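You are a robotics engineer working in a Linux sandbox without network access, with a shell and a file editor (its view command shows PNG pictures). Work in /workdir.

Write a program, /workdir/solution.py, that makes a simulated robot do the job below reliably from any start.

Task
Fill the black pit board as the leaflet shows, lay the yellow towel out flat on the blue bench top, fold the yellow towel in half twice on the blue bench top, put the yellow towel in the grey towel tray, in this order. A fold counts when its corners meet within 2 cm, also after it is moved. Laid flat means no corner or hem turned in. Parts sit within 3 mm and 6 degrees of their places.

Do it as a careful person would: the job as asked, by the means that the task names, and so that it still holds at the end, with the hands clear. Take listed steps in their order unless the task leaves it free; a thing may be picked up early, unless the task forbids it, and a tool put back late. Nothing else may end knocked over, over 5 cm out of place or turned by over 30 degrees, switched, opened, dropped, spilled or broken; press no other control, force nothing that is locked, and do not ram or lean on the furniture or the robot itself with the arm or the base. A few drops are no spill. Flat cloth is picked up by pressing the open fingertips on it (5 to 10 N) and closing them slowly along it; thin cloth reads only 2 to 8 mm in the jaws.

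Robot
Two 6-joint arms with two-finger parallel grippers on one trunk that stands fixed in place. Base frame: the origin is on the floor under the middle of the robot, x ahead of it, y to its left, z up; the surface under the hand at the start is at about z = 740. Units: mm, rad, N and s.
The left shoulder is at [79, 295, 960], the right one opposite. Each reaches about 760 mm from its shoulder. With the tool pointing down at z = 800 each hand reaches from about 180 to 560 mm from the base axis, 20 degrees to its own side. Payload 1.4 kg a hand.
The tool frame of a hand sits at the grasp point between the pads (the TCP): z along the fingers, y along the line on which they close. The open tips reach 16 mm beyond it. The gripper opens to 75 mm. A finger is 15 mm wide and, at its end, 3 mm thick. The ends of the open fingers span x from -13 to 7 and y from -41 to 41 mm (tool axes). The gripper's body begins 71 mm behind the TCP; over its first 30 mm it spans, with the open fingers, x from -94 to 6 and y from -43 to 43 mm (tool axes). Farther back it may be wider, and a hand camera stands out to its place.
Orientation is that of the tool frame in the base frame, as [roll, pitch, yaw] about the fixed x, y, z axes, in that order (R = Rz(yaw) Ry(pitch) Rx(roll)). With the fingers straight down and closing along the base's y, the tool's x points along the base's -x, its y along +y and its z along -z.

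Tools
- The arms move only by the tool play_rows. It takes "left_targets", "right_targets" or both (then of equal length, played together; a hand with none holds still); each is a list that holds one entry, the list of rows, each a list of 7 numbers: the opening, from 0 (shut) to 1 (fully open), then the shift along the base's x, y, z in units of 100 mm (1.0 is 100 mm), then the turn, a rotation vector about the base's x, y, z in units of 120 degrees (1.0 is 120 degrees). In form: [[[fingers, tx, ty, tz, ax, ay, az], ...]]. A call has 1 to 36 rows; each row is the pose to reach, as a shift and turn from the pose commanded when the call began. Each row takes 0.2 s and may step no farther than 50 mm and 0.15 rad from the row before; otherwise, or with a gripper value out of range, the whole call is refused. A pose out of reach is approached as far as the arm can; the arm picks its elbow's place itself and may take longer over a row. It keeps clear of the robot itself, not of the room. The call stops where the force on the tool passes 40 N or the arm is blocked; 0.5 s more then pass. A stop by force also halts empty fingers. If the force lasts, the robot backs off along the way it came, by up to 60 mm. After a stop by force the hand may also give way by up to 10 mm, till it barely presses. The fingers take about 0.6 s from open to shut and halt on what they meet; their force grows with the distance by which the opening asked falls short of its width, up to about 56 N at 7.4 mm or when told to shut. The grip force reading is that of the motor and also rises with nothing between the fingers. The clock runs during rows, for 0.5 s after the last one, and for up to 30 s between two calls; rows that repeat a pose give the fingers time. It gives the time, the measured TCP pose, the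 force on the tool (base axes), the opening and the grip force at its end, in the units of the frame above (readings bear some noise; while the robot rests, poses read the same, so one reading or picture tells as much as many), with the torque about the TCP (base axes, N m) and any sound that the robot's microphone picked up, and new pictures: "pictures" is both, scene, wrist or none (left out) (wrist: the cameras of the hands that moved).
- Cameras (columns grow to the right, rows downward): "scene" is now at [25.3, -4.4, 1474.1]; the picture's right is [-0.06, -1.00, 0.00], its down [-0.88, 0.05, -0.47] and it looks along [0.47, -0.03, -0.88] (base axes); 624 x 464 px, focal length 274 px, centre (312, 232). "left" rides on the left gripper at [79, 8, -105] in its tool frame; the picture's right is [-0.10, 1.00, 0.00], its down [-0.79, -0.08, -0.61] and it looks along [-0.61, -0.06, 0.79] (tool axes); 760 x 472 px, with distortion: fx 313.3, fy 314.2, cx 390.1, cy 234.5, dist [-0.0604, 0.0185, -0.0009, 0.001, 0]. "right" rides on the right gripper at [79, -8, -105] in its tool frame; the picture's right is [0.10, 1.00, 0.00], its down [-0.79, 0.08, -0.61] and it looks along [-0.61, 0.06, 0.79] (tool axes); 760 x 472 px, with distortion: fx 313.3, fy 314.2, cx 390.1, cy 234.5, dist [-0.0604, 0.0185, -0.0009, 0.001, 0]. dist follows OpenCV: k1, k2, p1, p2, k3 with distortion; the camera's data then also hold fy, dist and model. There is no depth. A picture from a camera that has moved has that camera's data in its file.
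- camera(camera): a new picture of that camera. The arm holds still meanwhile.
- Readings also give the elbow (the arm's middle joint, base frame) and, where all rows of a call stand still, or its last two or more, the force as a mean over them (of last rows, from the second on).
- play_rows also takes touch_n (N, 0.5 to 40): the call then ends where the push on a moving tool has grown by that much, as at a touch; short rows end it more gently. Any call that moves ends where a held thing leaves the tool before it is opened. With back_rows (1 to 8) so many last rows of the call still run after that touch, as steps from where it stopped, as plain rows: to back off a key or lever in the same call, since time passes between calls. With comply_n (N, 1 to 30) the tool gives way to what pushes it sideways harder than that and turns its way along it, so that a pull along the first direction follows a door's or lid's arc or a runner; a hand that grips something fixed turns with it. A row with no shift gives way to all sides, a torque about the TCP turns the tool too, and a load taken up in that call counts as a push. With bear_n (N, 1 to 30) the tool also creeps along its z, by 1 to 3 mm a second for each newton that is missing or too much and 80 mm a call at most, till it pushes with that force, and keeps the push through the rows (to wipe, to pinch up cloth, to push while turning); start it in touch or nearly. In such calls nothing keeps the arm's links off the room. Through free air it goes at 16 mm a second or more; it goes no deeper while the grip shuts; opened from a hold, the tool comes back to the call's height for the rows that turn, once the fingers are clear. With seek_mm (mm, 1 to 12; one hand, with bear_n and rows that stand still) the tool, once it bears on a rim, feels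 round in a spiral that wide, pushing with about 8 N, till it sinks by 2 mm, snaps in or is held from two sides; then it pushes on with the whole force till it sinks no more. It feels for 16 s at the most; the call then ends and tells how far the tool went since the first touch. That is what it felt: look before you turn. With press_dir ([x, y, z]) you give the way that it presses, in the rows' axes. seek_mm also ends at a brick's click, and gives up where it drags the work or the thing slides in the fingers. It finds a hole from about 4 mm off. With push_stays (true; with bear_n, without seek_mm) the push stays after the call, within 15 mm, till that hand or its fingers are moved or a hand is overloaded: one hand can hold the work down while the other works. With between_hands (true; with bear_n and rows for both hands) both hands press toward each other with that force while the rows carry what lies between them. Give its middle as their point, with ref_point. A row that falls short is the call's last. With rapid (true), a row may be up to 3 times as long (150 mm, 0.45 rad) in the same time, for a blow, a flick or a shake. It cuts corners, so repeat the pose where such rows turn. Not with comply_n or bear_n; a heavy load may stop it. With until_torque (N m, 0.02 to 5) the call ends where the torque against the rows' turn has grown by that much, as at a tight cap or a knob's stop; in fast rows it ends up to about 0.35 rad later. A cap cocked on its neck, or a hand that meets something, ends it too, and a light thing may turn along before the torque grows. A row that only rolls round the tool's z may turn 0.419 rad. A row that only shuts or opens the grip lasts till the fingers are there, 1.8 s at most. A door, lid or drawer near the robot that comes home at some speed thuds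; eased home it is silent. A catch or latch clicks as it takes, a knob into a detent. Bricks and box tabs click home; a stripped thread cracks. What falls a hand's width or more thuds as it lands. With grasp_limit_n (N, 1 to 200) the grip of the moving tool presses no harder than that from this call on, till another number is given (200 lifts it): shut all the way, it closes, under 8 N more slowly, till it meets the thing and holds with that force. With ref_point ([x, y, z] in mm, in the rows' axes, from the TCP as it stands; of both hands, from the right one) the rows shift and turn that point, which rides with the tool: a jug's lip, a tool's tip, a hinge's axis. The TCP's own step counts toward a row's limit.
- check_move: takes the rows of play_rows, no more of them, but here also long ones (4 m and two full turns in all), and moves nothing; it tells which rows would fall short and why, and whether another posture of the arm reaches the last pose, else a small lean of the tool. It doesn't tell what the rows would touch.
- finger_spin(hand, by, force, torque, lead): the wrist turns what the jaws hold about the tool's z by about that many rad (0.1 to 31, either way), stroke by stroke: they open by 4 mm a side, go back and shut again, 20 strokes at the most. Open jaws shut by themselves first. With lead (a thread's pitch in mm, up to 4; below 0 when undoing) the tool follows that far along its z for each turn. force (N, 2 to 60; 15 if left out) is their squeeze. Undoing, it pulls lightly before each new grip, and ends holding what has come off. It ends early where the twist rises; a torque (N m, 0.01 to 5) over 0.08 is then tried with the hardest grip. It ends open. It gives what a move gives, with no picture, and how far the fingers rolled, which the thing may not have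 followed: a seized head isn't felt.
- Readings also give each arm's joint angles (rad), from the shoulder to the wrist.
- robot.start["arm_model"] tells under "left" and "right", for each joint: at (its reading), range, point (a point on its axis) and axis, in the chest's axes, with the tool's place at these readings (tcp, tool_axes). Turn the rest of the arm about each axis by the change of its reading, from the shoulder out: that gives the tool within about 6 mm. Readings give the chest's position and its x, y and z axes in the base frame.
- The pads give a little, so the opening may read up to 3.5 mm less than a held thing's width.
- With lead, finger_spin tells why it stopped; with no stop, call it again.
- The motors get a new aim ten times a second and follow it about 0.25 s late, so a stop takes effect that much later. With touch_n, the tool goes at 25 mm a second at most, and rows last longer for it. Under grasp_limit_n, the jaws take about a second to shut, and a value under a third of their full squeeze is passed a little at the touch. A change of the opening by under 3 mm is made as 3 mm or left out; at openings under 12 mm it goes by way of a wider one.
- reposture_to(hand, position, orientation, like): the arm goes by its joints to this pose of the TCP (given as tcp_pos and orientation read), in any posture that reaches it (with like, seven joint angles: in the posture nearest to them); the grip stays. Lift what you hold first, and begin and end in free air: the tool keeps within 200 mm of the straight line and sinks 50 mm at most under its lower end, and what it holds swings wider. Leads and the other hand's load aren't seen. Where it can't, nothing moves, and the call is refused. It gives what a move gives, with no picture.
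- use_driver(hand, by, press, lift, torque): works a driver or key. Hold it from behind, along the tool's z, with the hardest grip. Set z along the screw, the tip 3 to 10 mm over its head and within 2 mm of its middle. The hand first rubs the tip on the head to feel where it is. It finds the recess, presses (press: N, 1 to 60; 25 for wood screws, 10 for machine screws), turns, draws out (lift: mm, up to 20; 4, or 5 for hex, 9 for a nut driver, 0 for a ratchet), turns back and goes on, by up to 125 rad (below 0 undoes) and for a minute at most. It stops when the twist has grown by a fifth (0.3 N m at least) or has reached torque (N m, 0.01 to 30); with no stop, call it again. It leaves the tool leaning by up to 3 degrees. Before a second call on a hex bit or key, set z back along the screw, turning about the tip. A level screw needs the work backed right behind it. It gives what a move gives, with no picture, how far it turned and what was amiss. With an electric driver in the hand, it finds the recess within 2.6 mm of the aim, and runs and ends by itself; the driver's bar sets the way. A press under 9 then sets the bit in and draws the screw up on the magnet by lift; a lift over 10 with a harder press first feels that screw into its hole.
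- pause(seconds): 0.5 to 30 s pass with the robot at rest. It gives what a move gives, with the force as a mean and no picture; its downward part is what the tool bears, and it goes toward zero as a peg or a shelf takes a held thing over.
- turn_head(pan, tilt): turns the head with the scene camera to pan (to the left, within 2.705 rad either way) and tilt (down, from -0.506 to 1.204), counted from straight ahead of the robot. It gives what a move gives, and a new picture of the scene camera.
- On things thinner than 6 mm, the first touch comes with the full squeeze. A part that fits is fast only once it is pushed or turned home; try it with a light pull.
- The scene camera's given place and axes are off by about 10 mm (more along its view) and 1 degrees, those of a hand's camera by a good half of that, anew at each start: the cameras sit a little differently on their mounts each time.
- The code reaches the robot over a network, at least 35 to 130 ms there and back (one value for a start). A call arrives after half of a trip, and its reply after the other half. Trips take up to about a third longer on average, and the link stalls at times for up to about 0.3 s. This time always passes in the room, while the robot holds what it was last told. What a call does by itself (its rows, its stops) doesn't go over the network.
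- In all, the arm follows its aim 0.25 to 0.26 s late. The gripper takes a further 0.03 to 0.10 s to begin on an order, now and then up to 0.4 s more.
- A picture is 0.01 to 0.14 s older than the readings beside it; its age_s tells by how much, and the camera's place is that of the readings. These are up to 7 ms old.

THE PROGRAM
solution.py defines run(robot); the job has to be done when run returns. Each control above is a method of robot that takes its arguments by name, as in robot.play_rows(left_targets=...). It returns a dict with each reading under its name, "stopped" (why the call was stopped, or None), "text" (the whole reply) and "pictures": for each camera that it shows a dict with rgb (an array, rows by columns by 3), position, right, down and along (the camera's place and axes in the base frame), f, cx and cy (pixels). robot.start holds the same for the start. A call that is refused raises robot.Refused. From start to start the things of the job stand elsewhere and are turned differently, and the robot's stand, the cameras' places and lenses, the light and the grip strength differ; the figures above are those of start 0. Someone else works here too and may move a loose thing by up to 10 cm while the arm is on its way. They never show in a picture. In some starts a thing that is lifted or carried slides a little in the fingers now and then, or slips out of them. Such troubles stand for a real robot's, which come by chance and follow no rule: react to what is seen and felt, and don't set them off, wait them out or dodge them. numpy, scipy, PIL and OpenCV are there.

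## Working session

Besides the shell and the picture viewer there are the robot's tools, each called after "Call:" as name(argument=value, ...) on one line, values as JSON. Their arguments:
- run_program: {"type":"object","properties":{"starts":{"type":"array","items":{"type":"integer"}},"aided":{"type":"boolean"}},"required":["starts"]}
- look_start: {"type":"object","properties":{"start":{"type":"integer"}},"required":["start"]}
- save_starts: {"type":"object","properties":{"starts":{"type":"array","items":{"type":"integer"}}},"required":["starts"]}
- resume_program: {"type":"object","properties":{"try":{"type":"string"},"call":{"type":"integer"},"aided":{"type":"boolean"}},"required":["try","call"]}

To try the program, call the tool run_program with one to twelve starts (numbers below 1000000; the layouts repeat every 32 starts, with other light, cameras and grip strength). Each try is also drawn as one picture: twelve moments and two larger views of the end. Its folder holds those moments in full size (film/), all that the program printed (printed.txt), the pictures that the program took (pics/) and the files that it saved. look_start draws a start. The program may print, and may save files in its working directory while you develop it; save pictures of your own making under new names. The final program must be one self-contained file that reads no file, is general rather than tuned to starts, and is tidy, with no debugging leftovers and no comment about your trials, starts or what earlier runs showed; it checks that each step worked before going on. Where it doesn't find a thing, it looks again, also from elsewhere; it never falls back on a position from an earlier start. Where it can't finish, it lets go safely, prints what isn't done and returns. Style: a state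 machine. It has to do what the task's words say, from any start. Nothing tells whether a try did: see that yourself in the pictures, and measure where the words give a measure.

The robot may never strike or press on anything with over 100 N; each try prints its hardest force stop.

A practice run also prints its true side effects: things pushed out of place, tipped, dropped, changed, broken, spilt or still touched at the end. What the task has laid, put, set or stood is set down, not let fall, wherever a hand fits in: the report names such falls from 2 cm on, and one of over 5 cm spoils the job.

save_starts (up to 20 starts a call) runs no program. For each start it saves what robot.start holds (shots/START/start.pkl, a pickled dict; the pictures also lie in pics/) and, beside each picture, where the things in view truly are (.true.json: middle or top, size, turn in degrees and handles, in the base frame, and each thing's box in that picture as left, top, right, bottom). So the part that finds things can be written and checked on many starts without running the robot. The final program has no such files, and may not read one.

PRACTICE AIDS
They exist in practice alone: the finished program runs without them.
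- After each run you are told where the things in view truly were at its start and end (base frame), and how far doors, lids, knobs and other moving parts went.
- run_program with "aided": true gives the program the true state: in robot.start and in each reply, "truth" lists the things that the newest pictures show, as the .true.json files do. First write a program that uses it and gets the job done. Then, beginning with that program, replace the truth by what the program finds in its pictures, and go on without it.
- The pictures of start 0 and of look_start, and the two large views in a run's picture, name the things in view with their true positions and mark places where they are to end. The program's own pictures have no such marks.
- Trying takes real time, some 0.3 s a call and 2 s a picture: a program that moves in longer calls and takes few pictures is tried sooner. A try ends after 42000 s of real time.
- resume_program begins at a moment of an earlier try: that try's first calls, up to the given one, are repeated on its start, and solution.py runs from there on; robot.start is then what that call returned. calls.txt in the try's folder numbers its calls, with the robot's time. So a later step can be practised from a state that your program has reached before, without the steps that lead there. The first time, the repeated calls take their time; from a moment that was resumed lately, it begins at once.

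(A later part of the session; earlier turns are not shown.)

```bash
cd /workdir; cat src/80_towel.py src/47_towel_sight.py
```

```text
# ---------------------------------------------------------------- handling the towel

CORNER = Manner(openings=(44, 8), rolls=(9, 9), lean=22, bite=(EMPTY, 11), release=30, twist=60)
HEM = Manner(openings=(44, 8), rolls=(9, 9), lean=12, bite=(EMPTY, 6.8), release=26)
END = Manner(openings=(44, 8), rolls=(9, 9), lean=25, bite=(5.2, 12), release=26)
STACK = Manner(openings=(56, 16), rolls=(15, 32), lean=15, bite=(6.5, 20), release=34)
WALL = Manner(openings=(36, 36), rolls=(0, 0), lean=10, bite=(0.8, 8), release=24, twist=6)

# Paths of the fingertips on which hanging cloth is laid without tucking under, as (distance, height): the distance
# counts from where the held hem is to lie, towards the rest of the cloth.
SHEET_LAYING = ((365, 298), (312, 272), (222, 200), (112, 95), (50, 32), (28, 14))
FOLD_LAYING = ((-45, 298), (-5, 268), (75, 195), (125, 138), (100, 100), (56, 62), (35, 26), (33, 16))
FOLD_ROLL = -27
STACK_LAYING = ((125, 175), (92, 139), (42, 99), (8, 54), (0, 28))
SQUEEZING = 1.5
USUAL_FACING = rad(-150)
INSET, SIDESTEP = 15, 5

Place = collections.namedtuple("Place", "cost middle turn")


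def square(middle, turn, side=SHEET):
    """A square's corners, anticlockwise from the near left one."""
    return middle + side / 2 * np.array([[-1, 1, 0], [-1, -1, 0], [1, -1, 0], [1, 1, 0]]) @ rz(turn).T


def strip_of(sheet, setback):
    """The corners of the strip that a sheet gives, when its hems come to lie so far behind the near one."""
    left = unit(sheet[0] - sheet[1])
    ahead = np.cross(left, UP)
    hems = (sheet[0] + sheet[1]) / 2 + setback * ahead
    return hems + SHEET / 2 * np.array([left, -left, ahead - left, ahead + left])


def is_flat(towel):
    sides = norm(sides_of(towel.quad()), axis=1)
    return towel.area > 0.955 * SHEET**2 and towel.flaw() < 12 and abs(sides - SHEET).max() < 18


def is_strip(towel):
    sides = norm(sides_of(towel.quad()), axis=1) - np.array([1, 0.5, 1, 0.5]) * SHEET
    return 0.48 < towel.area / SHEET**2 < 0.535 and towel.flaw() < 13 and abs(sides).max() < 16


def is_stack(towel):
    sides = norm(sides_of(towel.quad()), axis=1)
    return 0.23 < towel.area / SHEET**2 < 0.31 and towel.flaw() < 15 and 135 < sides.min() < sides.max() < 172


def lies_in(tray, towel):
    return (abs(apply(inv(tray.T), towel.rim)[:, :2]) < [122, 117]).all()


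class Folder:
    """Plans the two folds and the way into the tray.

    The first fold leaves a strip with its open side towards the robot. The second carries one end of the strip over
    to the other: to the left for the way 1, to the right for -1. The stack is then taken by that open side, where
    the jaws keep its four layers from shifting.
    """

    def __init__(self, stroker):
        self.stroker, self.scene, self.arms = stroker, stroker.scene, stroker.arms

    def first_fold(self, hem, goal):
        """The Route for letting the sheet hang by the ends of its near hem, and laying it down double up to a goal."""
        left = unit(hem[0] - hem[1])
        ahead, strokes = np.cross(left, UP), {}
        for hand, corner, end in zip(("left", "right"), hem, goal):
            inset = -INSET * SIDE[hand] * left
            stops = scoop(corner + inset, -ahead, HEM)
            points = [stops[1].point + s * ahead + UP * z for s, z in ((30, 110), (40, 220))]
            points += [end + inset + s * ahead + UP * z for s, z in FOLD_LAYING]
            strokes[self.arms[hand]] = [(0, stops + [Stop(point, stops[0].heading, rad(FOLD_ROLL)) for point in points])]
        return self.stroker.plan(strokes, HEM)

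    def see_corners(self, towel, guesses):
        """The ends of the towel's near hem, if they lie square and a hem's length apart; else None."""
        ends = [towel and towel.corner(guess, bearing(guesses[0] - guesses[1])) for guess in guesses]
        found = all(end is not None for end in ends) and -20 < norm(ends[0] - ends[1]) - SHEET < 10
        return np.array(ends) if found else None

    def fold(self, setback, way):
        """Make the first fold. Once its lower half lies, the head sees where the held corners have to go.

        These are set a little aside, to make up for the outer layer's longer way round the second fold.
        """
        stroker, sheet = self.stroker, self.scene.towel.quad()
        hem, goal = self.see_corners(self.scene.towel, sheet[:2]), strip_of(sheet, setback)[:2]
        paths = stroker.pinch(self.first_fold(sheet[:2] if hem is None else hem, goal), HEM)
        for attempt in range(3):
            stroker.carry(part_of(paths, 2 if attempt else 0, 3), 0.6, rest=2)
            stroker.carry(part_of(paths, 3, 6), 0.5)
            lower = self.see_corners(Patch.seen(stroker.rig.head_view(), *self.scene.bounds()), goal)
            if lower is not None:
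                left = unit(lower[0] - lower[1])
                shifts = lower - goal + way * SIDESTEP * (left + np.outer([1, -1], np.cross(left, UP)))
                closing = {arm: [shifted(T, d) for T in paths[arm][6:]] for arm, d in zip(paths, shifts)}
                return stroker.lay(closing, HEM)
        raise Trouble("the towel's lower half does not lie straight")

    def second_fold(self, strip, way):
        """The Route for carrying one end of the strip over onto the other."""
        lead, other = ((strip[1] + strip[2]) / 2, (strip[0] + strip[3]) / 2)[::way]
        along = unit(other - lead)
        stops = scoop(lead, -along, END)
        start, goal = at_height(stops[1].point, BENCH), other - 43 * along + 4 * unit(strip[0] - strip[3])
        for angle in np.radians([35, 70, 110, 145, 180]):
            point = start + (goal - start) * (1 - math.cos(angle)) / 2 + UP * (7 + 100 * math.sin(angle) + 4.5 * angle)
            stops.append(Stop(point, stops[0].heading, min(rad(55), 0.4 * angle)))
        return self.stroker.solo([(0, stops)], END)

    def stowing(self, stack, way):
        """The Route for lifting the stack by its open side, near its corners, and laying it into the tray."""
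        corner, nose = stack[:2][::way]
        outward = unit(np.cross(sides_of(stack)[0], UP))
        taking = scoop(corner + 57 * unit(nose - corner), outward, STACK)
        start, choices = at_height(taking[1].point, BENCH), []
        taking += [Stop(start - s * outward + UP * z, taking[0].heading, rad(-42)) for s, z in ((0, 75), (45, 140))]
        middle, turn = self.scene.tray.spot()
        for quarter, askew, roll in itertools.product((-1, 0, 1), (0, -15, 15), (50, 63, 38)):
            swing = wrap(turn - bearing(outward), math.pi / 2) + quarter * math.pi / 2 + rad(askew)
            goal, heading = middle + rz(swing) @ (start - stack.mean(0)), taking[0].heading + swing
            laying = [Stop(goal - s * rz(swing) @ outward + UP * z, heading, rad(-roll)) for s, z in STACK_LAYING]
            halfway = at_height((taking[-1].point + laying[0].point) / 2, BENCH + 185)
            stops = taking + [Stop(halfway, heading - swing / 2, rad(-roll))] + laying
            choices.append((abs(swing) + abs(askew) / 30 + abs(roll - 50) / 25, stops))
        return self.stroker.solo(choices, STACK)

    def finishing(self, strip, way):
        """What the second fold and the way into the tray cost together."""
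        fold, middle = self.second_fold(strip, way), (strip + strip[[1, 0, 3, 2]]) / 2
        kept = np.array([1, 0, 0, 1])[:, None] == (way > 0)
        stow = fold and self.stowing(np.where(kept, strip, middle), way)
        return fold.cost + stow.cost if stow else math.inf

    def scheme(self, sheet):
        """The best (cost, setback, way) for folding a sheet that lies flat, or None."""
        choices = []
        for setback, way in itertools.product((0, 37, 74, 111, 148), (-1, 1)):
            choices.append((abs(strip_of(sheet, setback)[:2, 0].mean() - 340) / 80 + 0.3 * (way > 0), setback, way))

        def effort(choice):
            strip = strip_of(sheet, choice[1])
            later = self.finishing(strip, choice[2])
            first = later < math.inf and self.first_fold(sheet[:2], strip[:2])
            return (first.cost + later) / 3 if first else math.inf

        return least_costly(choices, effort)


class Spreader:
    """Makes room for the towel and lays it out flat."""

    def __init__(self, folder):
        self.folder, self.stroker, self.scene, self.arms = folder, folder.stroker, folder.scene, folder.arms
        self.mover, self.rig = self.stroker.mover, self.stroker.rig

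    def places(self):
        """Places with room for the spread towel, the best first."""
        ground, found, distinct = Ground(self.scene, self.scene.things(self.scene.heap)), [], []
        middles = np.array([[x, y, BENCH] for x in range(375, 520, 10) for y in range(-300, 301, 10)], float)
        for turn in np.radians(range(-30, 31, 10)):
            room = ground.room(middles, turn, SHEET, SHEET)
            runway = ground.room(middles + 50 * level(turn), turn, SHEET, SHEET)
            costs = abs(middles - [435, 0, BENCH]) @ [0.01, 0.006, 0] + abs(turn) * 2
            costs += np.maximum(0, 35 - room) / 10 + np.maximum(0, 10 - runway) / 40
            found += [Place(cost, middle, turn) for cost, middle in zip(costs[room > 14], middles[room > 14])]
        for place in sorted(found, key=lambda place: place.cost):
            unlike = (norm(place.middle - other.middle) + 100 * abs(place.turn - other.turn) for other in distinct)
            if len(distinct) < 6 and all(difference > 35 for difference in unlike):
                distinct.append(place)
        return distinct

    def choose_place(self):
        """The best place from which the arms can also fold the towel and put it away, or None."""
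        best = least_costly(self.places(), lambda place: (self.folder.scheme(square(*place[1:])) or [math.inf])[0] / 2)
        return best and Place(*best)

    def make_room(self):
        """The best place for the spread towel, and the shift by which the tray has to make way for that."""
        tray, choices = self.scene.tray, []
        home, others = tray.T, Ground(self.scene, self.scene.things(tray))
        try:
            for shift in [np.array([x, y, 0.0]) for x in (0, 30, 60, -60, -120) for y in range(0, -151, -30)]:
                tray.T = shifted(home, shift)
                if not shift.any() or others.room(*tray.spot(), 226, 216) > 0:
                    effort = 2.5 * shift.any() + abs(shift) @ [0.02, 0.008, 0]
                    choices += [(place.cost + effort, shift) for place in self.places()[:1]]
            for _, shift in sorted(choices, key=lambda choice: choice[0]):
                tray.T = home
                if not shift.any() or self.tray_slide(shift):
                    tray.T = shifted(home, shift)
                    place = self.choose_place()
                    if place:
                        return place, shift
        finally:
            tray.T = home
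        raise Trouble("there is no room to spread the towel")

    def tray_slide(self, shift):
        """The Route for sliding the tray by one of its walls, or None."""
        (middle, turn), choices = self.scene.tray.spot(), []
        for k, half in enumerate((111.5, 106.5, 111.5, 106.5)):
            outward = turn + k * math.pi / 2
            point = middle + half * level(outward) + UP * 9
            choices.append((0, [Stop(point + share * shift, outward + math.pi / 2) for share in (0, 0, 0.5, 1)]))
        return self.stroker.solo(choices, WALL, (self.scene.tray,))

    def slide_tray(self, shift):
        """Take the tray by a wall and slide it over the bench."""
        route = self.tray_slide(shift)
        if not route:
            raise Trouble("the tray is out of reach")
        ((arm, path),) = route.paths.items()
        arm.opening = WALL.openings[0]
        self.mover.travel(arm, shifted(path[0], UP * 45), margin=20)
        for height in (22, 6, 0):
            self.rig.settle({arm: shifted(path[0], UP * height)}, tries=1, speed=0.3)
        self.stroker.pinching = route.paths
        self.rig.grip({arm: 0})
        if arm.width > WALL.bite[0]:
            self.rig.straight({arm: shifted(arm.true(arm.aim), shift)}, 0.25, rest=1)
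        self.stroker.release(WALL.release)

    def holds(self, k, natural=0):
        """Ways of taking a tip of the rim, as (cost, two stops): squeezed between its hems, or scooped up from a side."""
        tip, inward = self.scene.towel.rim[k], self.scene.towel.inward(k)
        holds = [(SQUEEZING, [Stop(tip + 13 * inward + UP * 2, bearing(inward))] * 2)]
        for angle in (-45, -22, 0, 22, 45):
            outward = rz(rad(angle)) @ -inward
            stops = scoop(tip + 19 * inward + 14 / math.cos(rad(45 - abs(angle))) * outward, outward, CORNER)
            if self.scene.towel.depth(stops[1].point) > 4:
                holds.append((abs(angle - natural) / 45, stops))
        return holds

    def spreading(self, first, last, hands, place):
        """The Route for taking the ends of a hem with these hands, letting the towel hang and drawing it out."""
        towel, ahead, strokes = self.scene.towel, level(place.turn), {}
        laying = [place.middle + (s - SHEET / 2) * ahead + UP * z for s, z in SHEET_LAYING]
        halfway = at_height((towel.rim[first] + towel.rim[last] + 2 * laying[0]) / 4, BENCH + 230)
        for hand, k, other, sense in zip(hands, (first, last), (last, first), (1, -1)):
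            chord, hem = towel.rim[other] - towel.rim[k], bearing(towel.inward(k)) - sense * math.pi / 4
            across = level(place.turn - SIDE[hand] * math.pi / 2)
            swing = wrap(bearing(across) - bearing(chord))
            if abs(swing) > rad(125):
                return None
            spin, strokes[self.arms[hand]] = swing + wrap(bearing(chord) - hem), []
            for cost, stops in self.holds(k, 45 * sense):
                (point, heading, _), final = stops[1], stops[1].heading + spin
                half, roll = SHEET / 2 - 2 - (point - towel.rim[k]) @ level(hem), level(final + math.pi / 2) @ ahead / 3
                slack = (SHEET - norm(chord)) / 4 + 8
                stops += [Stop(point + UP * 110, heading)]
                stops += [Stop(halfway - (half - slack) * rz(-swing / 2) @ across, final - spin / 2, roll / 2)]
                stops += [Stop(middle - half * across, final, roll) for middle in laying]
                strokes[self.arms[hand]].append((cost + abs(swing) / 2, stops))
        return self.stroker.plan(strokes, CORNER)

    def spread(self, place, facing):
        """Lay the towel out by two corners of a hem; tells whether any were within reach."""
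        hems = self.scene.towel.hems(facing)
        for _, a, b in [hem for hem in hems[:4] if hem[0] < hems[0][0] + 1.5]:
            route = cheapest(self.spreading(a, b, hands, place) for hands in itertools.permutations(SIDE))
            if route:
                paths = self.stroker.pinch(route, CORNER)
                self.stroker.carry(part_of(paths, 0, 3), 0.6, rest=2)
                self.stroker.carry(part_of(paths, 3), 0.5)
                self.stroker.release(CORNER.release)
                return True
        return False

    def drag(self, pulls):
        """Pull the towel in the best of some ways, each given as (cost, index on the rim, point to pull it to)."""
        towel, choices = self.scene.towel, []
        for cost, k, goal in pulls:
            pull = unit(goal - towel.rim[k])
            spin = np.clip(wrap(bearing(-pull) - bearing(towel.inward(k))), -1, 1) * (towel.depth(goal) < 0)
            for extra, stops in self.holds(k):
                start, heading, _ = stops[1]
                points = [start + UP * 45, (start + goal) / 2 + UP * 55, goal - 35 * pull + UP * 22, goal + UP * 14]
                stops += [Stop(point, heading + share * spin) for point, share in zip(points, (0, 0.6, 1, 1))]
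                choices.append((cost + extra, stops))
        self.stroker.carry(self.stroker.pinch(self.stroker.solo(choices, CORNER), CORNER), 0.5)
        self.stroker.release(CORNER.release)

    def uncover(self, part, attempt):
        """Turn the towel's rim back from a part; if the part has not been seen, from each side in turn."""
        towel = self.scene.towel
        if not towel:
            raise Trouble(f"the {part.name} is nowhere to be seen")
        spot = towel.middle + 150 * level(attempt * rad(170)) if part.T is None else part.spot()[0]
        aside = 70 * unit(towel.middle - spot) + UP * 22
        distances = norm(towel.rim - spot, axis=1)
        self.drag([(distances[k] / 12, k, towel.rim[k] + aside) for k in np.argsort(distances)[:80:4]])

    def draw_near(self, place):
        """Pull the towel by a hem's nearer end to the near side of its place."""
        towel = self.scene.towel
        ends = [min(hem[1:], key=lambda k: towel.rim[k, 0]) for hem in towel.hems(USUAL_FACING)[:1]]
        tips = [(norm(towel.rim[k] - place.middle + [150, 0, 0]) / 50 + 8 * (k not in ends), k) for k in towel.tips()]
        goals = [((70 - y) / 80, place.middle + rz(place.turn) @ [-115, y, 0]) for y in (70, 30, -10)]
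        self.drag([(cost + surcharge, k, goal) for (cost, k), (surcharge, goal) in itertools.product(tips, goals)])
# ---------------------------------------------------------------- seeing the towel

SHEET = 296.0
PACE = 2.0


def yellow(view):
    """How much each pixel looks like the towel, from 0 to 1."""
    red, blue = view.tones[..., 1], view.tones[..., 2]
    return np.clip((-blue - 0.15) / 0.5, 0, 1) * (red > -0.15) * (red < 0.2 - 0.3 * blue)


def area(polygon):
    return cv2.contourArea(polygon[:, :2].astype(np.float32))


class Patch:
    """The rim of the towel as a picture shows it: evenly spaced points, with the cloth to their left."""

    def __init__(self, ring):
        ring = ring[:: 1 if cv2.contourArea(ring[:, :2].astype(np.float32), True) > 0 else -1]
        ring = gaussian_filter1d(ring, 1.5, axis=0, mode="wrap")
        run = np.r_[0, np.cumsum(norm(np.roll(ring, -1, 0) - ring, axis=1))]
        s = np.arange(0, run[-1], PACE)
        self.rim = np.c_[np.interp(s, run[:-1], ring[:, 0]), np.interp(s, run[:-1], ring[:, 1]), np.full(len(s), BENCH)]
        self.area = area(self.rim)
        moments = cv2.moments(self.rim[:, :2].astype(np.float32))
        self.middle = np.array([moments["m10"] / moments["m00"], moments["m01"] / moments["m00"], BENCH])

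    @staticmethod
    def seen(view, low, high, z=BENCH + 4, cell=1.5):
        """The largest yellow patch within a rectangle, or None."""
        plan = Plan(view, low, high, z, cell)
        mask = ((plan.of(yellow(view).astype(np.float32)) > 0.5) & plan.seen).astype(np.uint8)
        mask = cv2.morphologyEx(mask, cv2.MORPH_OPEN, np.ones((3, 3)))
        rings = cv2.findContours(mask, cv2.RETR_EXTERNAL, cv2.CHAIN_APPROX_NONE)[0]
        ring = max((plan.points[ring[:, 0, 1], ring[:, 0, 0]] for ring in rings), key=area, default=None)
        return Patch(ring) if ring is not None and area(ring) > 2500 else None

    def depth(self, point):
        """How far a point lies inside the rim."""
        return cv2.pointPolygonTest(self.rim[:, :2].astype(np.float32), (float(point[0]), float(point[1])), True)

    def turns(self, near, far):
        """How far the rim turns to the left at each point, judged by the stretches from near to far on both sides."""
        near, far = int(near / PACE), int(far / PACE)
        before = np.roll(self.rim, near, 0) - np.roll(self.rim, far, 0)
        after = np.roll(self.rim, -far, 0) - np.roll(self.rim, -near, 0)
        return np.arctan2(np.cross(before, after)[:, 2], (before * after).sum(1))

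    def tips(self):
        """The indices of the rim's pointed places."""
        turns = self.turns(0, 16)
        return np.flatnonzero((turns == maximum_filter1d(turns, 15, mode="wrap")) & (turns > rad(40)))

    def inward(self, k):
        """The direction from a point of the rim into the cloth."""
        return unit(np.cross(UP, self.rim[(k + 11) % len(self.rim)] - self.rim[k - 11]))

    def corner(self, guess, turn):
        """The square corner near a guess that has a side along a direction, or None."""
        axes = rz(turn).T[:2]
        runs = abs(unit(np.roll(self.rim, -3, 0) - np.roll(self.rim, 3, 0)) @ axes.T) > 0.85
        for reach in (75, 50):
            near = norm(self.rim - guess, axis=1) < reach
            sides = [(self.rim[near & runs[:, 1 - k]] - guess) @ axes[k] for k in (0, 1)]
            if min(map(len, sides)) < 8:
                return None
            guess = guess + [np.median(side) for side in sides] @ axes
        return guess if self.depth(guess) > -12 else None

    def hems(self, facing):
        """Stretches of the rim that may be a whole hem, as (doubt, first index, last index), the likeliest first.

        Those whose outer side faces in the given direction are preferred.
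        """
        sharp, bends, choices = self.turns(0, 12), self.turns(0, 22), []
        for a, b in itertools.permutations(self.tips(), 2):
            stretch = np.arange(a, a + (b - a) % len(self.rim)) % len(self.rim)
            length, chord = len(stretch) * PACE, self.rim[b] - self.rim[a]
            if 120 < norm(chord) < SHEET + 15 and length < 1.5 * SHEET:
                doubt = abs(length - SHEET + 12) / 30 + (length - norm(chord)) / 60
                doubt += 6 * (bends[stretch[12:-12]] ** 2).mean() + 4 * np.maximum(0, rad(75) - sharp[[a, b]]).sum()
                choices.append((doubt + 1.5 * (1 - unit(chord) @ level(facing + math.pi / 2)), a, b))
        return sorted(choices)

    def quad(self):
        """The corners, anticlockwise from the near left one, at which four straight sides fitted to the rim meet."""
        box = np.c_[cv2.boxPoints(cv2.minAreaRect(self.rim[:, :2].astype(np.float32))), np.full(4, BENCH)]
        box = np.array(sorted(box, key=lambda corner: bearing(corner - self.middle)))
        along, across = side_offsets(self.rim, box)
        lines = []
        for k in range(4):
            own = (abs(across).argmin(0) == k) & (abs(along[k] - 0.5) < 0.44)
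            points = self.rim[own] if own.sum() > 4 else box[[k, (k + 1) % 4]]
            dx, dy, x, y = cv2.fitLine(points[:, :2].astype(np.float32), cv2.DIST_L2, 0, 0.01, 0.01).ravel()
            lines.append(np.cross([x, y, 1], [x + dx, y + dy, 1]))
        meets = np.cross(np.roll(lines, 1, 0), lines)
        corners = np.c_[meets[:, :2] / meets[:, 2:], np.full(4, BENCH)]
        return np.roll(corners, -unit(sides_of(corners))[:, 1].argmin(), 0)

    def flaw(self):
        """How far the rim and its four straight sides lie apart at the most."""
        corners = self.quad()
        return max(abs(side_offsets(self.rim, corners)[1].min(0)).max(), *(-self.depth(c) for c in corners))


def sides_of(corners):
    return np.roll(corners, -1, 0) - corners


def side_offsets(points, corners):
    """For each side of a polygon and each point: its share of the way along that side, and how far it lies inside."""
    sides, reach = sides_of(corners)[:, None], points - corners[:, None]
    return (reach * sides).sum(2) / (sides**2).sum(2), np.cross(unit(sides), reach)[..., 2]
```

```bash
cd /workdir; cat src/90_job.py; for f in dev/hook.py dev/common.py dev/towel_log.py dev/short.py dev/mock.py dev/lib.py dev/fake.py tmp/plan3.py; do echo "#### $f"; cat $f; done
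```

```text
# ---------------------------------------------------------------- the job as a state machine

SETBACKS_ALLOWED = 16
LAYINGS_ALLOWED = 14
UNCOVERINGS_ALLOWED = 5
MISHAPS = (Trouble, ArithmeticError, LookupError, ValueError, cv2.error)


class Job:
    """Each state does one step and gives the state that follows; the next one begins by checking that step."""

    def __init__(self, robot):
        self.rig, self.scene = Rig(robot), Scene()
        self.mover = Mover(self.rig, self.scene)
        self.handler, self.stroker = Handler(self.mover), Stroker(self.mover)
        self.folder = Folder(self.stroker)
        self.spreader = Spreader(self.folder)
        self.arms = self.rig.arms
        self.stage = self.get_ready
        self.setbacks = self.uncoverings = self.layings = self.folds = 0
        self.part = self.tray_home = self.way = None
        self.stowed = False

    def run(self):
        state = self.stage
        while state:
            try:
                state = state()
            except MISHAPS as mishap:
                print(f"Setback: {mishap}.")
                self.setbacks += 1
                state = self.recover if self.setbacks <= SETBACKS_ALLOWED else self.give_up

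    def must_find(self, view, thing):
        fit = self.scene.find(view, thing, least=0.5)
        if not fit:
            raise Trouble(f"the {thing.name} is not to be seen")
        return fit.T

    def survey(self):
        """Look at all things from the head."""
        self.mover.park()
        scene, view = self.scene, self.rig.head_view()
        if scene.board.T is None:
            scene.board.T = self.must_find(view, scene.board)
        else:
            seen = scene.find(view, scene.board, scene.board.spot()[0], least=0.5)
            if seen and norm(seen.T[:2, 3] - scene.board.T[:2, 3]) > 10:
                scene.board.T = seen.T
        scene.find_leaflet(view)
        scene.find_towel(view)
        scene.tray.T = self.must_find(view, scene.tray)
        scene.glimpse(view, [part for part in scene.parts if part.seat is None])

    def align_head(self):
        """Correct the head camera's pose by the bench top and the robot's deck."""
        self.rig.head_error = np.eye(4)
        view = self.rig.head_view()
        self.rig.head_error = inv(view.T) @ self.scene.find_bench(view)

    def get_ready(self):
        self.mover.park()
        self.rig.call("turn_head", pan=0.04 * self.setbacks * (-1) ** self.setbacks, tilt=1.05)
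        for arm in self.arms.values():
            find_mount(self.rig, arm)
        self.scene.board.T = None
        self.align_head()
        self.survey()
        return self.calibrate_arms

    def calibrate_arms(self):
        for hand in ("right", "left"):
            arm = self.arms[hand]
            calibrate(arm, board_sightings(self.mover, arm), self.scene.board)
            self.mover.travel(arm, parked(hand), rest=0)
        self.stage = self.find_part
        return self.stage

    def find_part(self):
        self.part = next((part for part in self.scene.parts if part.seat is None), None)
        if not self.part:
            return self.check_board
        found = self.handler.locate(self.part, self.handler.picker(self.part))
        if (not found or self.handler.is_covered(self.part)) and self.uncoverings < UNCOVERINGS_ALLOWED:
            return self.uncover_part
        return self.seat_part if found else self.give_up

    def uncover_part(self):
        self.uncoverings += 1
        self.spreader.uncover(self.part, self.uncoverings)
        self.survey()
        return self.find_part

    def seat_part(self):
        self.handler.seat(self.handler.fetch(self.part))
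        return self.find_part

    def check_board(self):
        for part in self.handler.astray(self.scene.seated()):
            part.seat = part.T = None
        if len(self.scene.seated()) < len(self.scene.parts):
            self.stage = self.find_part
            raise Trouble("a part is not in its place")
        self.stage = self.finish if self.stowed else self.see_towel
        return self.stage

    def see_towel(self):
        """Check the last step by the towel's shape, and choose the next."""
        self.survey()
        towel = self.scene.towel
        if not towel:
            raise Trouble("the towel is not to be seen")
        if self.folds == 2 and is_stack(towel):
            return self.put_tray_back if lies_in(self.scene.tray, towel) else self.stow
        if self.folds == 1 and is_strip(towel):
            return self.fold_again
        self.folds = 0
        return self.fold if is_flat(towel) and self.folder.scheme(towel.quad()) else self.lay_out

    def lay_out(self):
        self.layings += 1
        if self.layings > LAYINGS_ALLOWED:
            return self.give_up
        place, shift = self.spreader.make_room()
        if shift.any():
            self.tray_home = self.scene.tray.spot()[0] if self.tray_home is None else self.tray_home
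            self.spreader.slide_tray(shift)
        elif not self.spreader.spread(place, USUAL_FACING):
            self.spreader.draw_near(place)
        return self.see_towel

    def fold(self):
        _, setback, self.way = self.folder.scheme(self.scene.towel.quad())
        self.folder.fold(setback, self.way)
        self.folds = 1
        return self.see_towel

    def fold_again(self):
        strip = self.scene.towel.quad()
        costs = {way: self.folder.finishing(strip, way) + 2 * (way != self.way) for way in (1, -1)}
        self.way = min(costs, key=costs.get)
        self.folds = 1 if costs[self.way] < math.inf else 0
        self.stroker.stroke(self.folds and self.folder.second_fold(strip, self.way), END)
        self.folds = 2
        return self.see_towel

    def stow(self):
        route = self.folder.stowing(self.scene.towel.quad(), self.way)
        self.folds = 2 if route else 0
        self.stroker.stroke(route, STACK)
        return self.see_towel

    def put_tray_back(self):
        shift = np.zeros(3) if self.tray_home is None else self.tray_home - self.scene.tray.spot()[0]
        if norm(shift) > 20:
            self.spreader.slide_tray(shift)
            return self.see_towel
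        self.stowed = True
        return self.check_board

    def finish(self):
        self.mover.park()
        print("The board is filled, and the folded towel lies in the tray.")

    def recover(self):
        """Put down what the hands hold, look at everything anew and take up the stage again."""
        self.free_hands()
        if self.stage not in (self.get_ready, self.see_towel):
            self.survey()
        return self.stage

    def free_hands(self):
        self.stroker.set_down()
        for arm in self.arms.values():
            if arm.held and arm.width < arm.held.width - 5:
                arm.held = None
        holding = [arm for arm in self.arms.values() if arm.held]
        if len(holding) == 2:
            self.rig.grip({holding[0]: holding[0].held.width + 2 * PLAY}, grasp_limit_n=200)
            holding.pop(0).held = None
        for arm in holding:
            self.handler.put_aside(arm)
        self.rig.grip({arm: 50 for arm in self.arms.values()}, grasp_limit_n=200)

    def give_up(self):
        """Let go safely and tell what is left."""
        for step in (self.free_hands, self.mover.park):
            try:
                step()
            except MISHAPS as mishap:
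                print(f"Could not get clear: {mishap}.")
        undone = [f"the {part.name} is not on the board" for part in self.scene.parts if part.seat is None]
        undone += ["the towel is not folded twice"] * (self.folds < 2)
        undone += ["the towel is not in the tray, or the tray is not back in its place"] * (not self.stowed)
        print(f"Not done: {'; '.join(undone or ['the last check'])}.")


def run(robot):
    Job(robot).run()
#### dev/hook.py
import pickle, time, traceback, os
np.set_printoptions(precision=1, suppress=True, linewidth=200)
_t0=time.time();_LOG=[];_NOW=[0.0];_TRUTH={};_LAST=[None]
def say(*a):
    with open('log.txt','a') as f: f.write(' '.join(map(str,('%4.0f %5.1f #%d'%(time.time()-_t0,_NOW[0],len(_LOG)),*a)))+'\n')
_call=Rig.call
def _logged(self,control,**k):
    r=_call(self,control,**k);_NOW[0]=r.get('time',_NOW[0])
    for t in r.get('truth',[]): _TRUTH.setdefault(t['name'],[]).append(t)
    _LOG.append(1);_LAST[0]=r
    with open('log.pkl','ab') as f: pickle.dump((control,k,r,{h:dict(T=a.T,aim=a.aim,mount=a.mount,width=a.width,hold=a.hold) for h,a in self.arms.items()}),f)
    if r.get('stopped'): say('  stop:',r['stopped'])
    if 'leant' in r.get('text',''): say('  LEANT:',[l for l in r['text'].split('\n') if 'leant' in l])
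    return r
Rig.call=_logged
#### dev/common.py
START=int(os.getcwd().split('start')[-1].split('_')[0])
NAMES={'socket':'wheel nut socket'}
def truth_of(name,near):
    c=[t for k,v in _TRUTH.items() if k.endswith(name) for t in v[-6:] if 'centre' in t][::-1]
    return min(c,key=lambda t:round(norm(np.array(t['centre'][:2])-near[:2])/20),default=None)
def traced(cls,name,after=None):
    f=getattr(cls,name)
    def g(self,*a,**k):
        t=time.process_time()
        try: r=f(self,*a,**k)
        except Trouble as e: say(name,'TROUBLE',e);raise
        m=after(self,r,*a,**k) if after else ''
        if m is not None: say(name,m)
        return r
    g.__name__=name;setattr(cls,name,g)
def hold_text(arm):
    if arm.held is None: return 'empty'
    return '%s w%.1f hold %s tilt %.1f'%(arm.hand[0],arm.width,arm.hold[:3,3].round(1),np.degrees(np.arctan2(arm.hold[0,2],-arm.hold[2,2])))
def on_board(part):
    b=_TRUTH['black pit board'][-1];B=pose(at_height(b['centre'],BENCH),rz(rad(b['yaw'])));t=truth_of(part.name,apply(B,part.seat[:3,3]))
    return (apply(inv(B),t['centre'])-part.seat[:3,3]).round(1),t['tilt'],b['centre'],b['yaw']
def seat_note(H,r,arm):
    p=H.scene.seated()[-1];v=H.rig.hand_view(arm);f=H.mover.refit_board(v,reach=0)
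    if f: H.scene.board.T=f.T
    H.scene.things()
    return p.name,on_board(p) if _TRUTH else '',f and round(f.share,2),[(q.name[:3],None if s is None else round(s,2)) for q in H.scene.seated() for s in [H.at_home(v,q)]]
traced(Handler,'locate',lambda H,r,p,a:(p.name,r and p.middle().round(),r and _TRUTH and (truth_of(p.name,p.middle()) or {}).get('centre')))
traced(Handler,'confirm',lambda H,r,p,a:None if r else 'FAILED')
traced(Handler,'bring_nearer');traced(Handler,'put_aside')
traced(Handler,'pick',lambda H,r,a,p,s:hold_text(a))
traced(Handler,'hand_over',lambda H,r,g,t,l:hold_text(t))
traced(Handler,'sight_seat',lambda H,r,a:(r,hold_text(a),apply(inv(H.scene.board.T),a.held.T[:3,3]).round(1)))
traced(Handler,'lower',lambda H,r,a,g:(round(r,1),a.force))
traced(Handler,'seat',seat_note);traced(Mover,'find_board',lambda M,r,a:M.scene.board.spot())
_cal=calibrate
def calibrate(a,s,b):
    m=_cal(a,s,b);say('calib',a.hand,norm(m.reshape(-1,6),axis=1),a.shift,b.spot()[0],[p.name for p in _J[0].scene.parts if p.T is None])
_J=[];_ji=Job.__init__
def _init(s,r): _ji(s,r);_J.append(s)
Job.__init__=_init
traced(Handler,'astray',lambda H,r,p:[q.name for q in r]);traced(Handler,'at_home',lambda H,r,v,p:None if r is None or r>.6 else (p.name,round(r,2)));traced(Job,'recover');traced(Job,'get_ready');traced(Job,'seat_part',lambda J,r:None);traced(Job,'uncover_part')
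def print(*a):
    import sys,builtins
    e=sys.exc_info()[1];say('PRINT',*a,traceback.format_exc()[-600:] if e and not isinstance(e,Trouble) else '');builtins.print(*a)
#### dev/towel_log.py
def corners_now():
    t=_TRUTH['yellow towel'][-1];return np.array(t['own_corners'])+getattr(_J[0],'frame',0),t
def cs():
    if not _TRUTH: return ''
    J=_J[0];c=corners_now()[0];d=cdist(c,c)
    if d.max()<90:
        c=c[np.argsort(c[:,2])];return 'at %s rel %s GAP %.0f flat %.0f'%((c[0]-[0,0,740]).round().astype(int).tolist(),(c[1:]-c[0]).round().astype(int).tolist(),d.max(),cdist(c[:,:2],c[:,:2]).max())
    if np.sort(d,1)[:,1].max()<60:
        P=sorted({tuple(sorted((i,np.argsort(d[i])[1]),key=lambda k:c[k,2])) for i in range(4)},key=lambda p:-c[p[0],1])
        return 'pairs '+' '.join('%s+%s'%((c[a]-[0,0,740]).round().astype(int).tolist(),(c[b]-c[a]).round().astype(int).tolist()) for a,b in P)
    return str((c-[0,0,740]).round().astype(int).tolist())
def towel_note(label):
    J=_J[0];P=J.scene.towel
    if not P: return say(label,'no towel')
    q=P.quad();m='%s area %.3f sides %s flaw %.0f q01 %s'%(label,P.area/SHEET**2,norm(sides_of(q),axis=1).round().astype(int),P.flaw(),q[:2,:2].round().astype(int).tolist())
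    if _TRUTH: m+=' | open %.2f %s'%(corners_now()[1]['lies_open'],cs())
    say(m.replace(', ',','))
def sty(T):
    h=bearing(np.cross(T[:3,1],UP));return '%d/%d/%d'%(round(math.degrees(h)),round(math.degrees(math.asin(T[:3,2]@level(h)))),round(math.degrees(math.asin(T[2,1]))))
def _ends(P): return (apply(P[-1],[0,0,16.2])-[0,0,740]).round().astype(int)
traced(Stroker,'displacement',lambda S,r,a,p,reach:(a.hand[0],r[0][:2],round(float(r[1]),2)))
traced(Stroker,'pinch',lambda S,r,paths,m:([(a.hand[0],_ends(P[:1])[:2],sty(P[0]),sty(P[-1]),a.width,(tips_of(a)-apply(P[1 if m.swept else 0],[0,0,16.2])).round()) for a,P in paths.items()],cs()))
traced(Stroker,'carry',lambda S,r,paths,*a,**k:([(a.hand[0],_ends(P),(a.T[:3,3]-P[-1][:3,3]).round(),a.width) for a,P in paths.items()],cs()))
_rel=Stroker.release
def _release(S,o): say('letgo',[(a.hand[0],_ends([a.T]),a.width) for a in S.pinching],cs());[S.rig.hand_view(a) for a in S.pinching if o==END.release];_rel(S,o)
Stroker.release=_release
traced(Spreader,'slide_tray',lambda F,r,s:s);traced(Spreader,'draw_near');traced(Spreader,'make_room',lambda F,r:(r[0].middle[:2],round(r[0].turn,1),r[1][:2]))
traced(Job,'see_towel',lambda J,r:towel_note('>'+r.__name__))
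#### dev/short.py
LAYINGS_ALLOWED,SETBACKS_ALLOWED=6,7
if START%2: STACK=STACK._replace(opening=50,swept=22,rolls=(20,45))
_st=Job.stow
def _stow(J):
    _st(J);J.see_towel();a=J.handler.by_nearness(J.scene.towel.middle)[0];room=J.mover.room(a)
    for T in J.mover.viewpoints(a,J.scene.towel.middle-[40,0,0],(200,260,330),leans=(30,45,60)):
        if room(T)>25: J.mover.travel(a,T);J.rig.hand_view(a);break
    J.LAST=True;return J.put_tray_back
_stow.__name__='stow';Job.stow=_stow
_lo=Job.lay_out
def _lay(J): return None if getattr(J,'LAST',0) else _lo(J)
_lay.__name__='lay_out';Job.lay_out=_lay
if START in (323,328,340,342,347):
    _spr=Spreader.spread
    Spreader.spread=lambda P,place: P.scene.towel.area>0.5*SHEET**2 and _spr(P,place)
#### dev/mock.py
"""mock.py START [events]: runs solution.py on a kinematic stand-in (no cloth, no physics) in tmp/mock_startN"""
import sys,os,runpy,types
START_=int(sys.argv[1]);EV=sys.argv[2:]
exec(open('/workdir/dev/fake.py').read())
class Refused(Exception): pass
class Mock:
    Refused=Refused
    def __init__(s,n):
        s.M=world(n%32);s.S=s.M.scene;s.start=s.M.rig.robot.start;s.t=0;s.arms={h:Arm(h,s.start) for h in SIDE};s.hold={};s.n=0
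        s.S.heap.solids[0].tone=tone(YELLOW);s.head=s.start['pictures']['scene'];s.picks=0
        s.S.tray.solids=[block((-113,113),(-108,108),(0,25),TRAY_GREY)]
    def reply(s,stopped=None,pictures={}):
        r=dict(stopped=stopped,text='',time=s.t,pictures=pictures)
        for h,a in s.arms.items():
            r.update({h+'_tcp_pos':a.read[:3,3].tolist(),h+'_orientation':Rotation.from_matrix(a.read[:3,:3]).as_euler('xyz').tolist(),h+'_gripper_width':a.width,h+'_ft_force':[0,0,0]})
        return r
    def turn_head(s,pan,tilt):
        R=rz(pan)@ry(tilt);s.head=dict(s.head,position=[25,0,1474],right=-R[:,1],down=-R[:,2],along=R[:,0]);return s.camera('scene')
    def camera(s,camera):
        pic=dict(s.head if camera=='scene' else s.start['pictures'][camera]);T=given(pic) if camera=='scene' else s.arms[camera].T@CAMERA_MOUNT[camera]
        v=View(pic,T);y,x=np.mgrid[0:v.size[1],0:v.size[0]];th=s.S.things()[1:]+[(BENCH_TOP,s.S.bench.T),([block((-70,160),(-430,430),(800,870),BLACK)],pose())]
        for a in s.arms.values(): th+=gripper(a.T,a.width,FINGERS)
        d,w,t=first_hit(th,v.eye,v.rays(np.dstack([x,y])).reshape(-1,3));t[np.isnan(t[:,0])]=tone(BLACK);t[np.isinf(d)]=tone((170,165,160))
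        g=t[:,0]/.6-(t[:,1]+t[:,2])/3;rgb=(np.exp(np.c_[g+t[:,1],g,g+t[:,2]])-10).reshape(x.shape+(3,))
        pic['rgb']=cv2.GaussianBlur(rgb,(0,0),.7).clip(0,255).astype(np.uint8);s.n+=1;cv2.imwrite('%03d_%s.png'%(s.n,camera),pic['rgb'][...,::-1]);return s.reply(pictures={camera:pic})
    def play_rows(s,pictures='none',**k):
        stopped=None
        for h,a in s.arms.items():
            rows=np.array(k.get(h+'_targets',[[]])[0])
            if not len(rows): continue
            st=np.diff(np.vstack([np.r_[rows[0,0],np.zeros(6)],rows]),axis=0)
            if len(rows)>36 or norm(st[:,1:4],axis=1).max()>.5 or max(norm(rotvec(rotm(q[4:]*rad(120))@rotm(p[4:]*rad(120)).T)) for p,q in zip(np.vstack([np.zeros(7),rows]),rows))>.15: raise Refused('step too long')
            w=rows[-1];a.read=pose(a.read[:3,3]+100*w[1:4],rotm(w[4:]*rad(120))@a.read[:3,:3]);s.t+=.2*len(rows)/len([q for q in k if 'targets' in q])
            if 'bear_n' in k: a.read=a.reading_at(shifted(a.T,UP*max(-40,BENCH+3-apply(a.T,[0,0,16])[2])))
            want=w[0]*75
            if h in s.hold:
                p,H=s.hold[h];p.T=a.T@H
                drop='drop%d'%s.picks in EV and norm(w[1:4])>.6
                if drop: EV.remove('drop%d'%s.picks);stopped='the held thing left the tool';a.width=0
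                if want>p.width or drop:
                    del s.hold[h]
                    if not any(q is p for q,_ in s.hold.values()) and (drop or min(norm(apply(s.S.board.T,q)-p.T[:3,3]) for q in p.seats)>4): p.T=p.at(p.middle(),p.spot()[1])
                else: continue
            elif want<10:
                for p in s.S.parts:
                    l=apply(inv(p.T)@a.T,PAD)
                    if norm(l[:2])<12 and 0<l[2]<max(q.high[2] for q in p.solids) and a.width>p.width: s.hold[h]=p,inv(a.T)@p.T;want=p.width-1;s.picks+=1
            a.width=want
            for e in list(EV):
                if e.startswith('move'):
                    p=(s.S.parts+[s.S.board])[int(e[4:])]
                    if norm(a.T[:3,3]-p.middle())<130: p.T=shifted(p.T,[-50,70,0]);EV.remove(e)
        s.t+=.7;return s.reply(stopped)
d=f'/workdir/tmp/mock_start{START_}';os.system(f'rm -rf {d};mkdir -p {d}');m=Mock(START_);os.chdir(d)
runpy.run_path('/workdir/solution.py')['run'](m)
print('sim time',round(m.t),'pictures',m.n,[round(min(norm(apply(m.S.board.T,q)-p.T[:3,3]) for q in p.seats),1) for p in m.S.parts])
#### dev/lib.py
import glob, pickle, json, time, os, sys
for _f in sorted(glob.glob('/workdir/src/[0-9]*.py')):
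    exec(compile(open(_f).read(), _f, 'exec'))
np.set_printoptions(precision=2, suppress=True, linewidth=170)
def given(pic): return pose(pic['position'], Rotation.from_matrix(np.array([pic['right'],pic['down'],pic['along']]).T).as_matrix())
def read_pose(d,h): return pose(d[h+'_tcp_pos'],Rotation.from_euler('xyz',d[h+'_orientation']).as_matrix())
def draw(view, fits, scale=2, crop=True):
    im=cv2.resize(view.rgb[...,::-1].astype(np.uint8),None,fx=scale,fy=scale,interpolation=cv2.INTER_CUBIC); allp=[]
    for f in fits:
        for v,o,uv,cl in f.edges:
            if v is not view: continue
            pr=v.project(apply(f.T,o.points)); ok=(abs(((pr-uv)*o.normal).sum(1))<1.2)&(cl>0); allp.append(pr)
            for p,k in zip(pr,ok): cv2.circle(im,tuple(np.round(((p+.5)*scale-.5)*4).astype(int).tolist()),4,(0,255,0) if k else (255,0,255),-1,cv2.LINE_AA,2)
    if crop and allp and len(np.vstack(allp)):
        a=np.vstack(allp);lo=np.maximum((a.min(0)-15)*scale,0).astype(int);hi=((a.max(0)+15)*scale).astype(int);im=im[lo[1]:hi[1],lo[0]:hi[0]]
    return im[::-1,::-1].copy() if view.size[0]==760 else im
def sheet(ims,out,cols,w,h):
    rows=-(-len(ims)//cols);M=np.zeros((rows*h,cols*w,3),np.uint8)
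    for k,i in enumerate(ims):
        s=min(w/i.shape[1],h/i.shape[0]);i=cv2.resize(i,(max(1,int(i.shape[1]*s)),max(1,int(i.shape[0]*s))),interpolation=cv2.INTER_AREA if s<1 else cv2.INTER_CUBIC)
        M[k//cols*h:k//cols*h+i.shape[0],k%cols*w:k%cols*w+i.shape[1]]=i
    cv2.imwrite(out,M)
def hull_dist(view,solid_pts,T,uv_flat):
    l=apply(inv(view.T)@T,solid_pts);f=l[:,:2]/l[:,2:]*view.focal[0]
    r=cv2.convexHull(f.astype(np.float32),returnPoints=False).ravel();a=f[r];n=unit(np.roll(a,-1,0)-a)[:,::-1]*[1,-1]
    return (uv_flat@n.T-(a*n).sum(1)).max(1)
def flat_of(view,uv):
    l=view.rays(uv)@view.T[:3,:3];return l[:,:2]/l[:,2:]*view.focal[0]
def finger_solids(w): return [Solid(p.points+[0,s*w/2,0],BLACK) for s in (1,-1) for p in FINGERS[s]]+PALM
def mount_of(h,pics):
    """camera pose in the tool frame from pictures of equal opening"""
    V=[View(p,CAMERA_MOUNT[h]) for p,w in pics];S=finger_solids(pics[0][1])
    G=[pose(-CAMERA_MOUNT[h][:3,2]*d) for d in range(-30,36,5)]
    T0=max((slide(v,S,G,50,behind=ANY_BACKDROP)[0] for v in V[:3]),key=lambda a:a[0])[1]
    f=Fit(V,S,pose(T0[:3,3]),[8,8,10,.3,.3,.3],prior=np.eye(4),reaches=(12,8,5,3,2),behind=ANY_BACKDROP)
    return inv(f.T)@CAMERA_MOUNT[h],f
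def load(run):
    L=[]
    with open(glob.glob(f'/workdir/runs/{run}')[0]+'/log.pkl','rb') as f:
        while True:
            try: L.append(pickle.load(f))
            except EOFError: return L
def track(run,h,lo,hi):
    """integrated command vs reading"""
    L=load(run);s=int(run.split('start')[1])%32;C=None
    for n,(c,k,r,st) in enumerate(L,1):
        if h+'_tcp_pos' not in r: continue
        rd=read_pose(r,h)
        if C is None: C=read_pose(pickle.load(open(f'/workdir/shots/{s}/start.pkl','rb')),h)
        rows=k.get(h+'_targets',[[]])[0];step=np.zeros(3)
        if rows: w=np.array(rows[-1]);step=w[1:4]*100;C=pose(C[:3,3]+step,rotm(w[4:]*rad(120))@C[:3,:3])
        if r.get('stopped'): C=rd
        if lo<=n<=hi: print(n,c[:4],len(rows),'t%.1f'%r['time'],'step',step.round(1),'read',rd[:3,3].round(1),'lag',(rd[:3,3]-C[:3,3]).round(1),'F',r[h+'_ft_force'],'w',r[h+'_gripper_width'],'STOP' if r.get('stopped') else '')
#### dev/fake.py
"""offline planning world from the truth of a layout"""
import re
exec(open('/workdir/dev/lib.py').read())
def layout(s):
    T={}
    for f in sorted(glob.glob(f'/workdir/shots/{s}/pics/*.true.json')):
        for t in json.load(open(f))['things']: T[(t['name'],tuple(np.round(np.array(t.get('centre',[0]))/30)))]=t
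    for run in glob.glob(f'/workdir/runs/007_start{s}'):
        for c,k,r,st in load(os.path.basename(run)):
            for t in r.get('truth',[]): T[(t['name'],tuple(np.round(np.array(t.get('centre',[0]))/30)))]=t
    return list(T.values())
class FakeRobot:
    Refused=ValueError
    def __init__(s,n): s.start=pickle.load(open(f'/workdir/shots/{n}/start.pkl','rb'))
def put(arm,T): arm.read=arm.aim=arm.reading_at(T);arm.angles=angles_for(arm.hand,arm.read)
def world(n):
    rig=Rig(FakeRobot(n));S=Scene();M=Mover(rig,S);names={'socket':'wheel nut socket','valve tool':'green valve tool','paint marker':'orange paint marker','pressure tester':'tyre pressure tester'}
    L=layout(n);S.bench.T=pose([570,[t for t in L if "board" in t["name"]][0]["centre"][1]-260,740]);S.truth={t['name']:t for t in L}
    for t in L:
        nm=t['name']
        if nm=='blue bench top': S.bench.T=pose(t['top'])
        if nm=='black pit board': S.board.T=S.board.at(t['centre'],rad(t['yaw']))
        if nm=='grey towel tray': S.tray.T=S.tray.at(t['centre'],rad(t['yaw']))
        if nm=='leaflet': S.leaflet.T=S.leaflet.at(t['centre'],rad(t['yaw']+90))
        if nm=='yellow towel':
            c=np.array(t['corners']+t['own_corners']);m=at_height(c.mean(0),740);foot=(c-m)*[1,1,0]
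            S.heap=Thing('towel',[Solid(np.vstack([foot,.5*foot+[0,0,65]]))]);S.heap.T=pose(m)
        for p in S.parts:
            if names.get(p.name,p.name)==nm and p.T is None and not any(q.T is not None and norm(q.middle()-t['centre'])<20 for q in S.parts):
                p.T=p.at(t['centre'],rad(t['yaw']+(90 if isinstance(p,Pen) else 0)));break
    if S.leaflet.T is None:
        far=apply(S.board.T,[[i*118,j*74,0] for i in(-1,1) for j in(-1,1)])[:,0].max();S.leaflet.T=S.leaflet.at([far+130,S.board.T[1,3]],0)
    for h,a in rig.arms.items(): put(a,aside(h))
    return M
#### tmp/plan3.py
exec(open('/workdir/tmp/plan.py').read().split("if __name__")[0])
class Done(Exception): pass
def flat(q):
    r=np.vstack([q[k]+np.outer(np.linspace(0,1,150,endpoint=False),q[(k+1)%4]-q[k]) for k in range(4)]);return Patch(r)
def setpatch(S,P):
    o=Patch.seen;Patch.seen=staticmethod(lambda *a:P);S.find_towel(None);Patch.seen=staticmethod(o)
if __name__=='__main__':
  for n in map(int,sys.argv[1:]):
    p,t,pk,T=max([h for k,h in H.items() if k%32==n],key=lambda h:h[2])
    M=full(n);K=Stroker(M);F=Folder(K);P=Spreader(F);S=M.scene;t0=time.time();S.find_towel(View(p,T))
    try: place,shift=P.make_room()
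    except Trouble as e: print(n,e);continue
    S.tray.T=shifted(S.tray.T,shift);got=[];t1=time.time()
    def pinch(route,m): got.append(route);raise Done
    K.pinch=pinch
    def go(f,*a):
        got.clear()
        try: f(*a)
        except Done: return brief(got[0])
    a=pk and go(P.spread,place,USUAL_FACING);t2=time.time();d=pk and not a and go(P.draw_near,place)
    q=square(place.middle,place.turn);setpatch(S,flat(q));b=go(P.spread,place,USUAL_FACING);far=go(P.spread,place,0.);c,sb,way=F.scheme(q)
    print(n,'%.0f+%.0fs'%(t1-t0,t2-t1),place.middle[:2].astype(int),round(math.degrees(place.turn)),shift[:2].astype(int) if shift.any() else '','H',a,d or '','|F',b and b.split()[0],'far',far and far.split()[0],'|',sb,way,brief(F.first_fold(q[:2],strip_of(q,sb)[:2])),flush=True)
```

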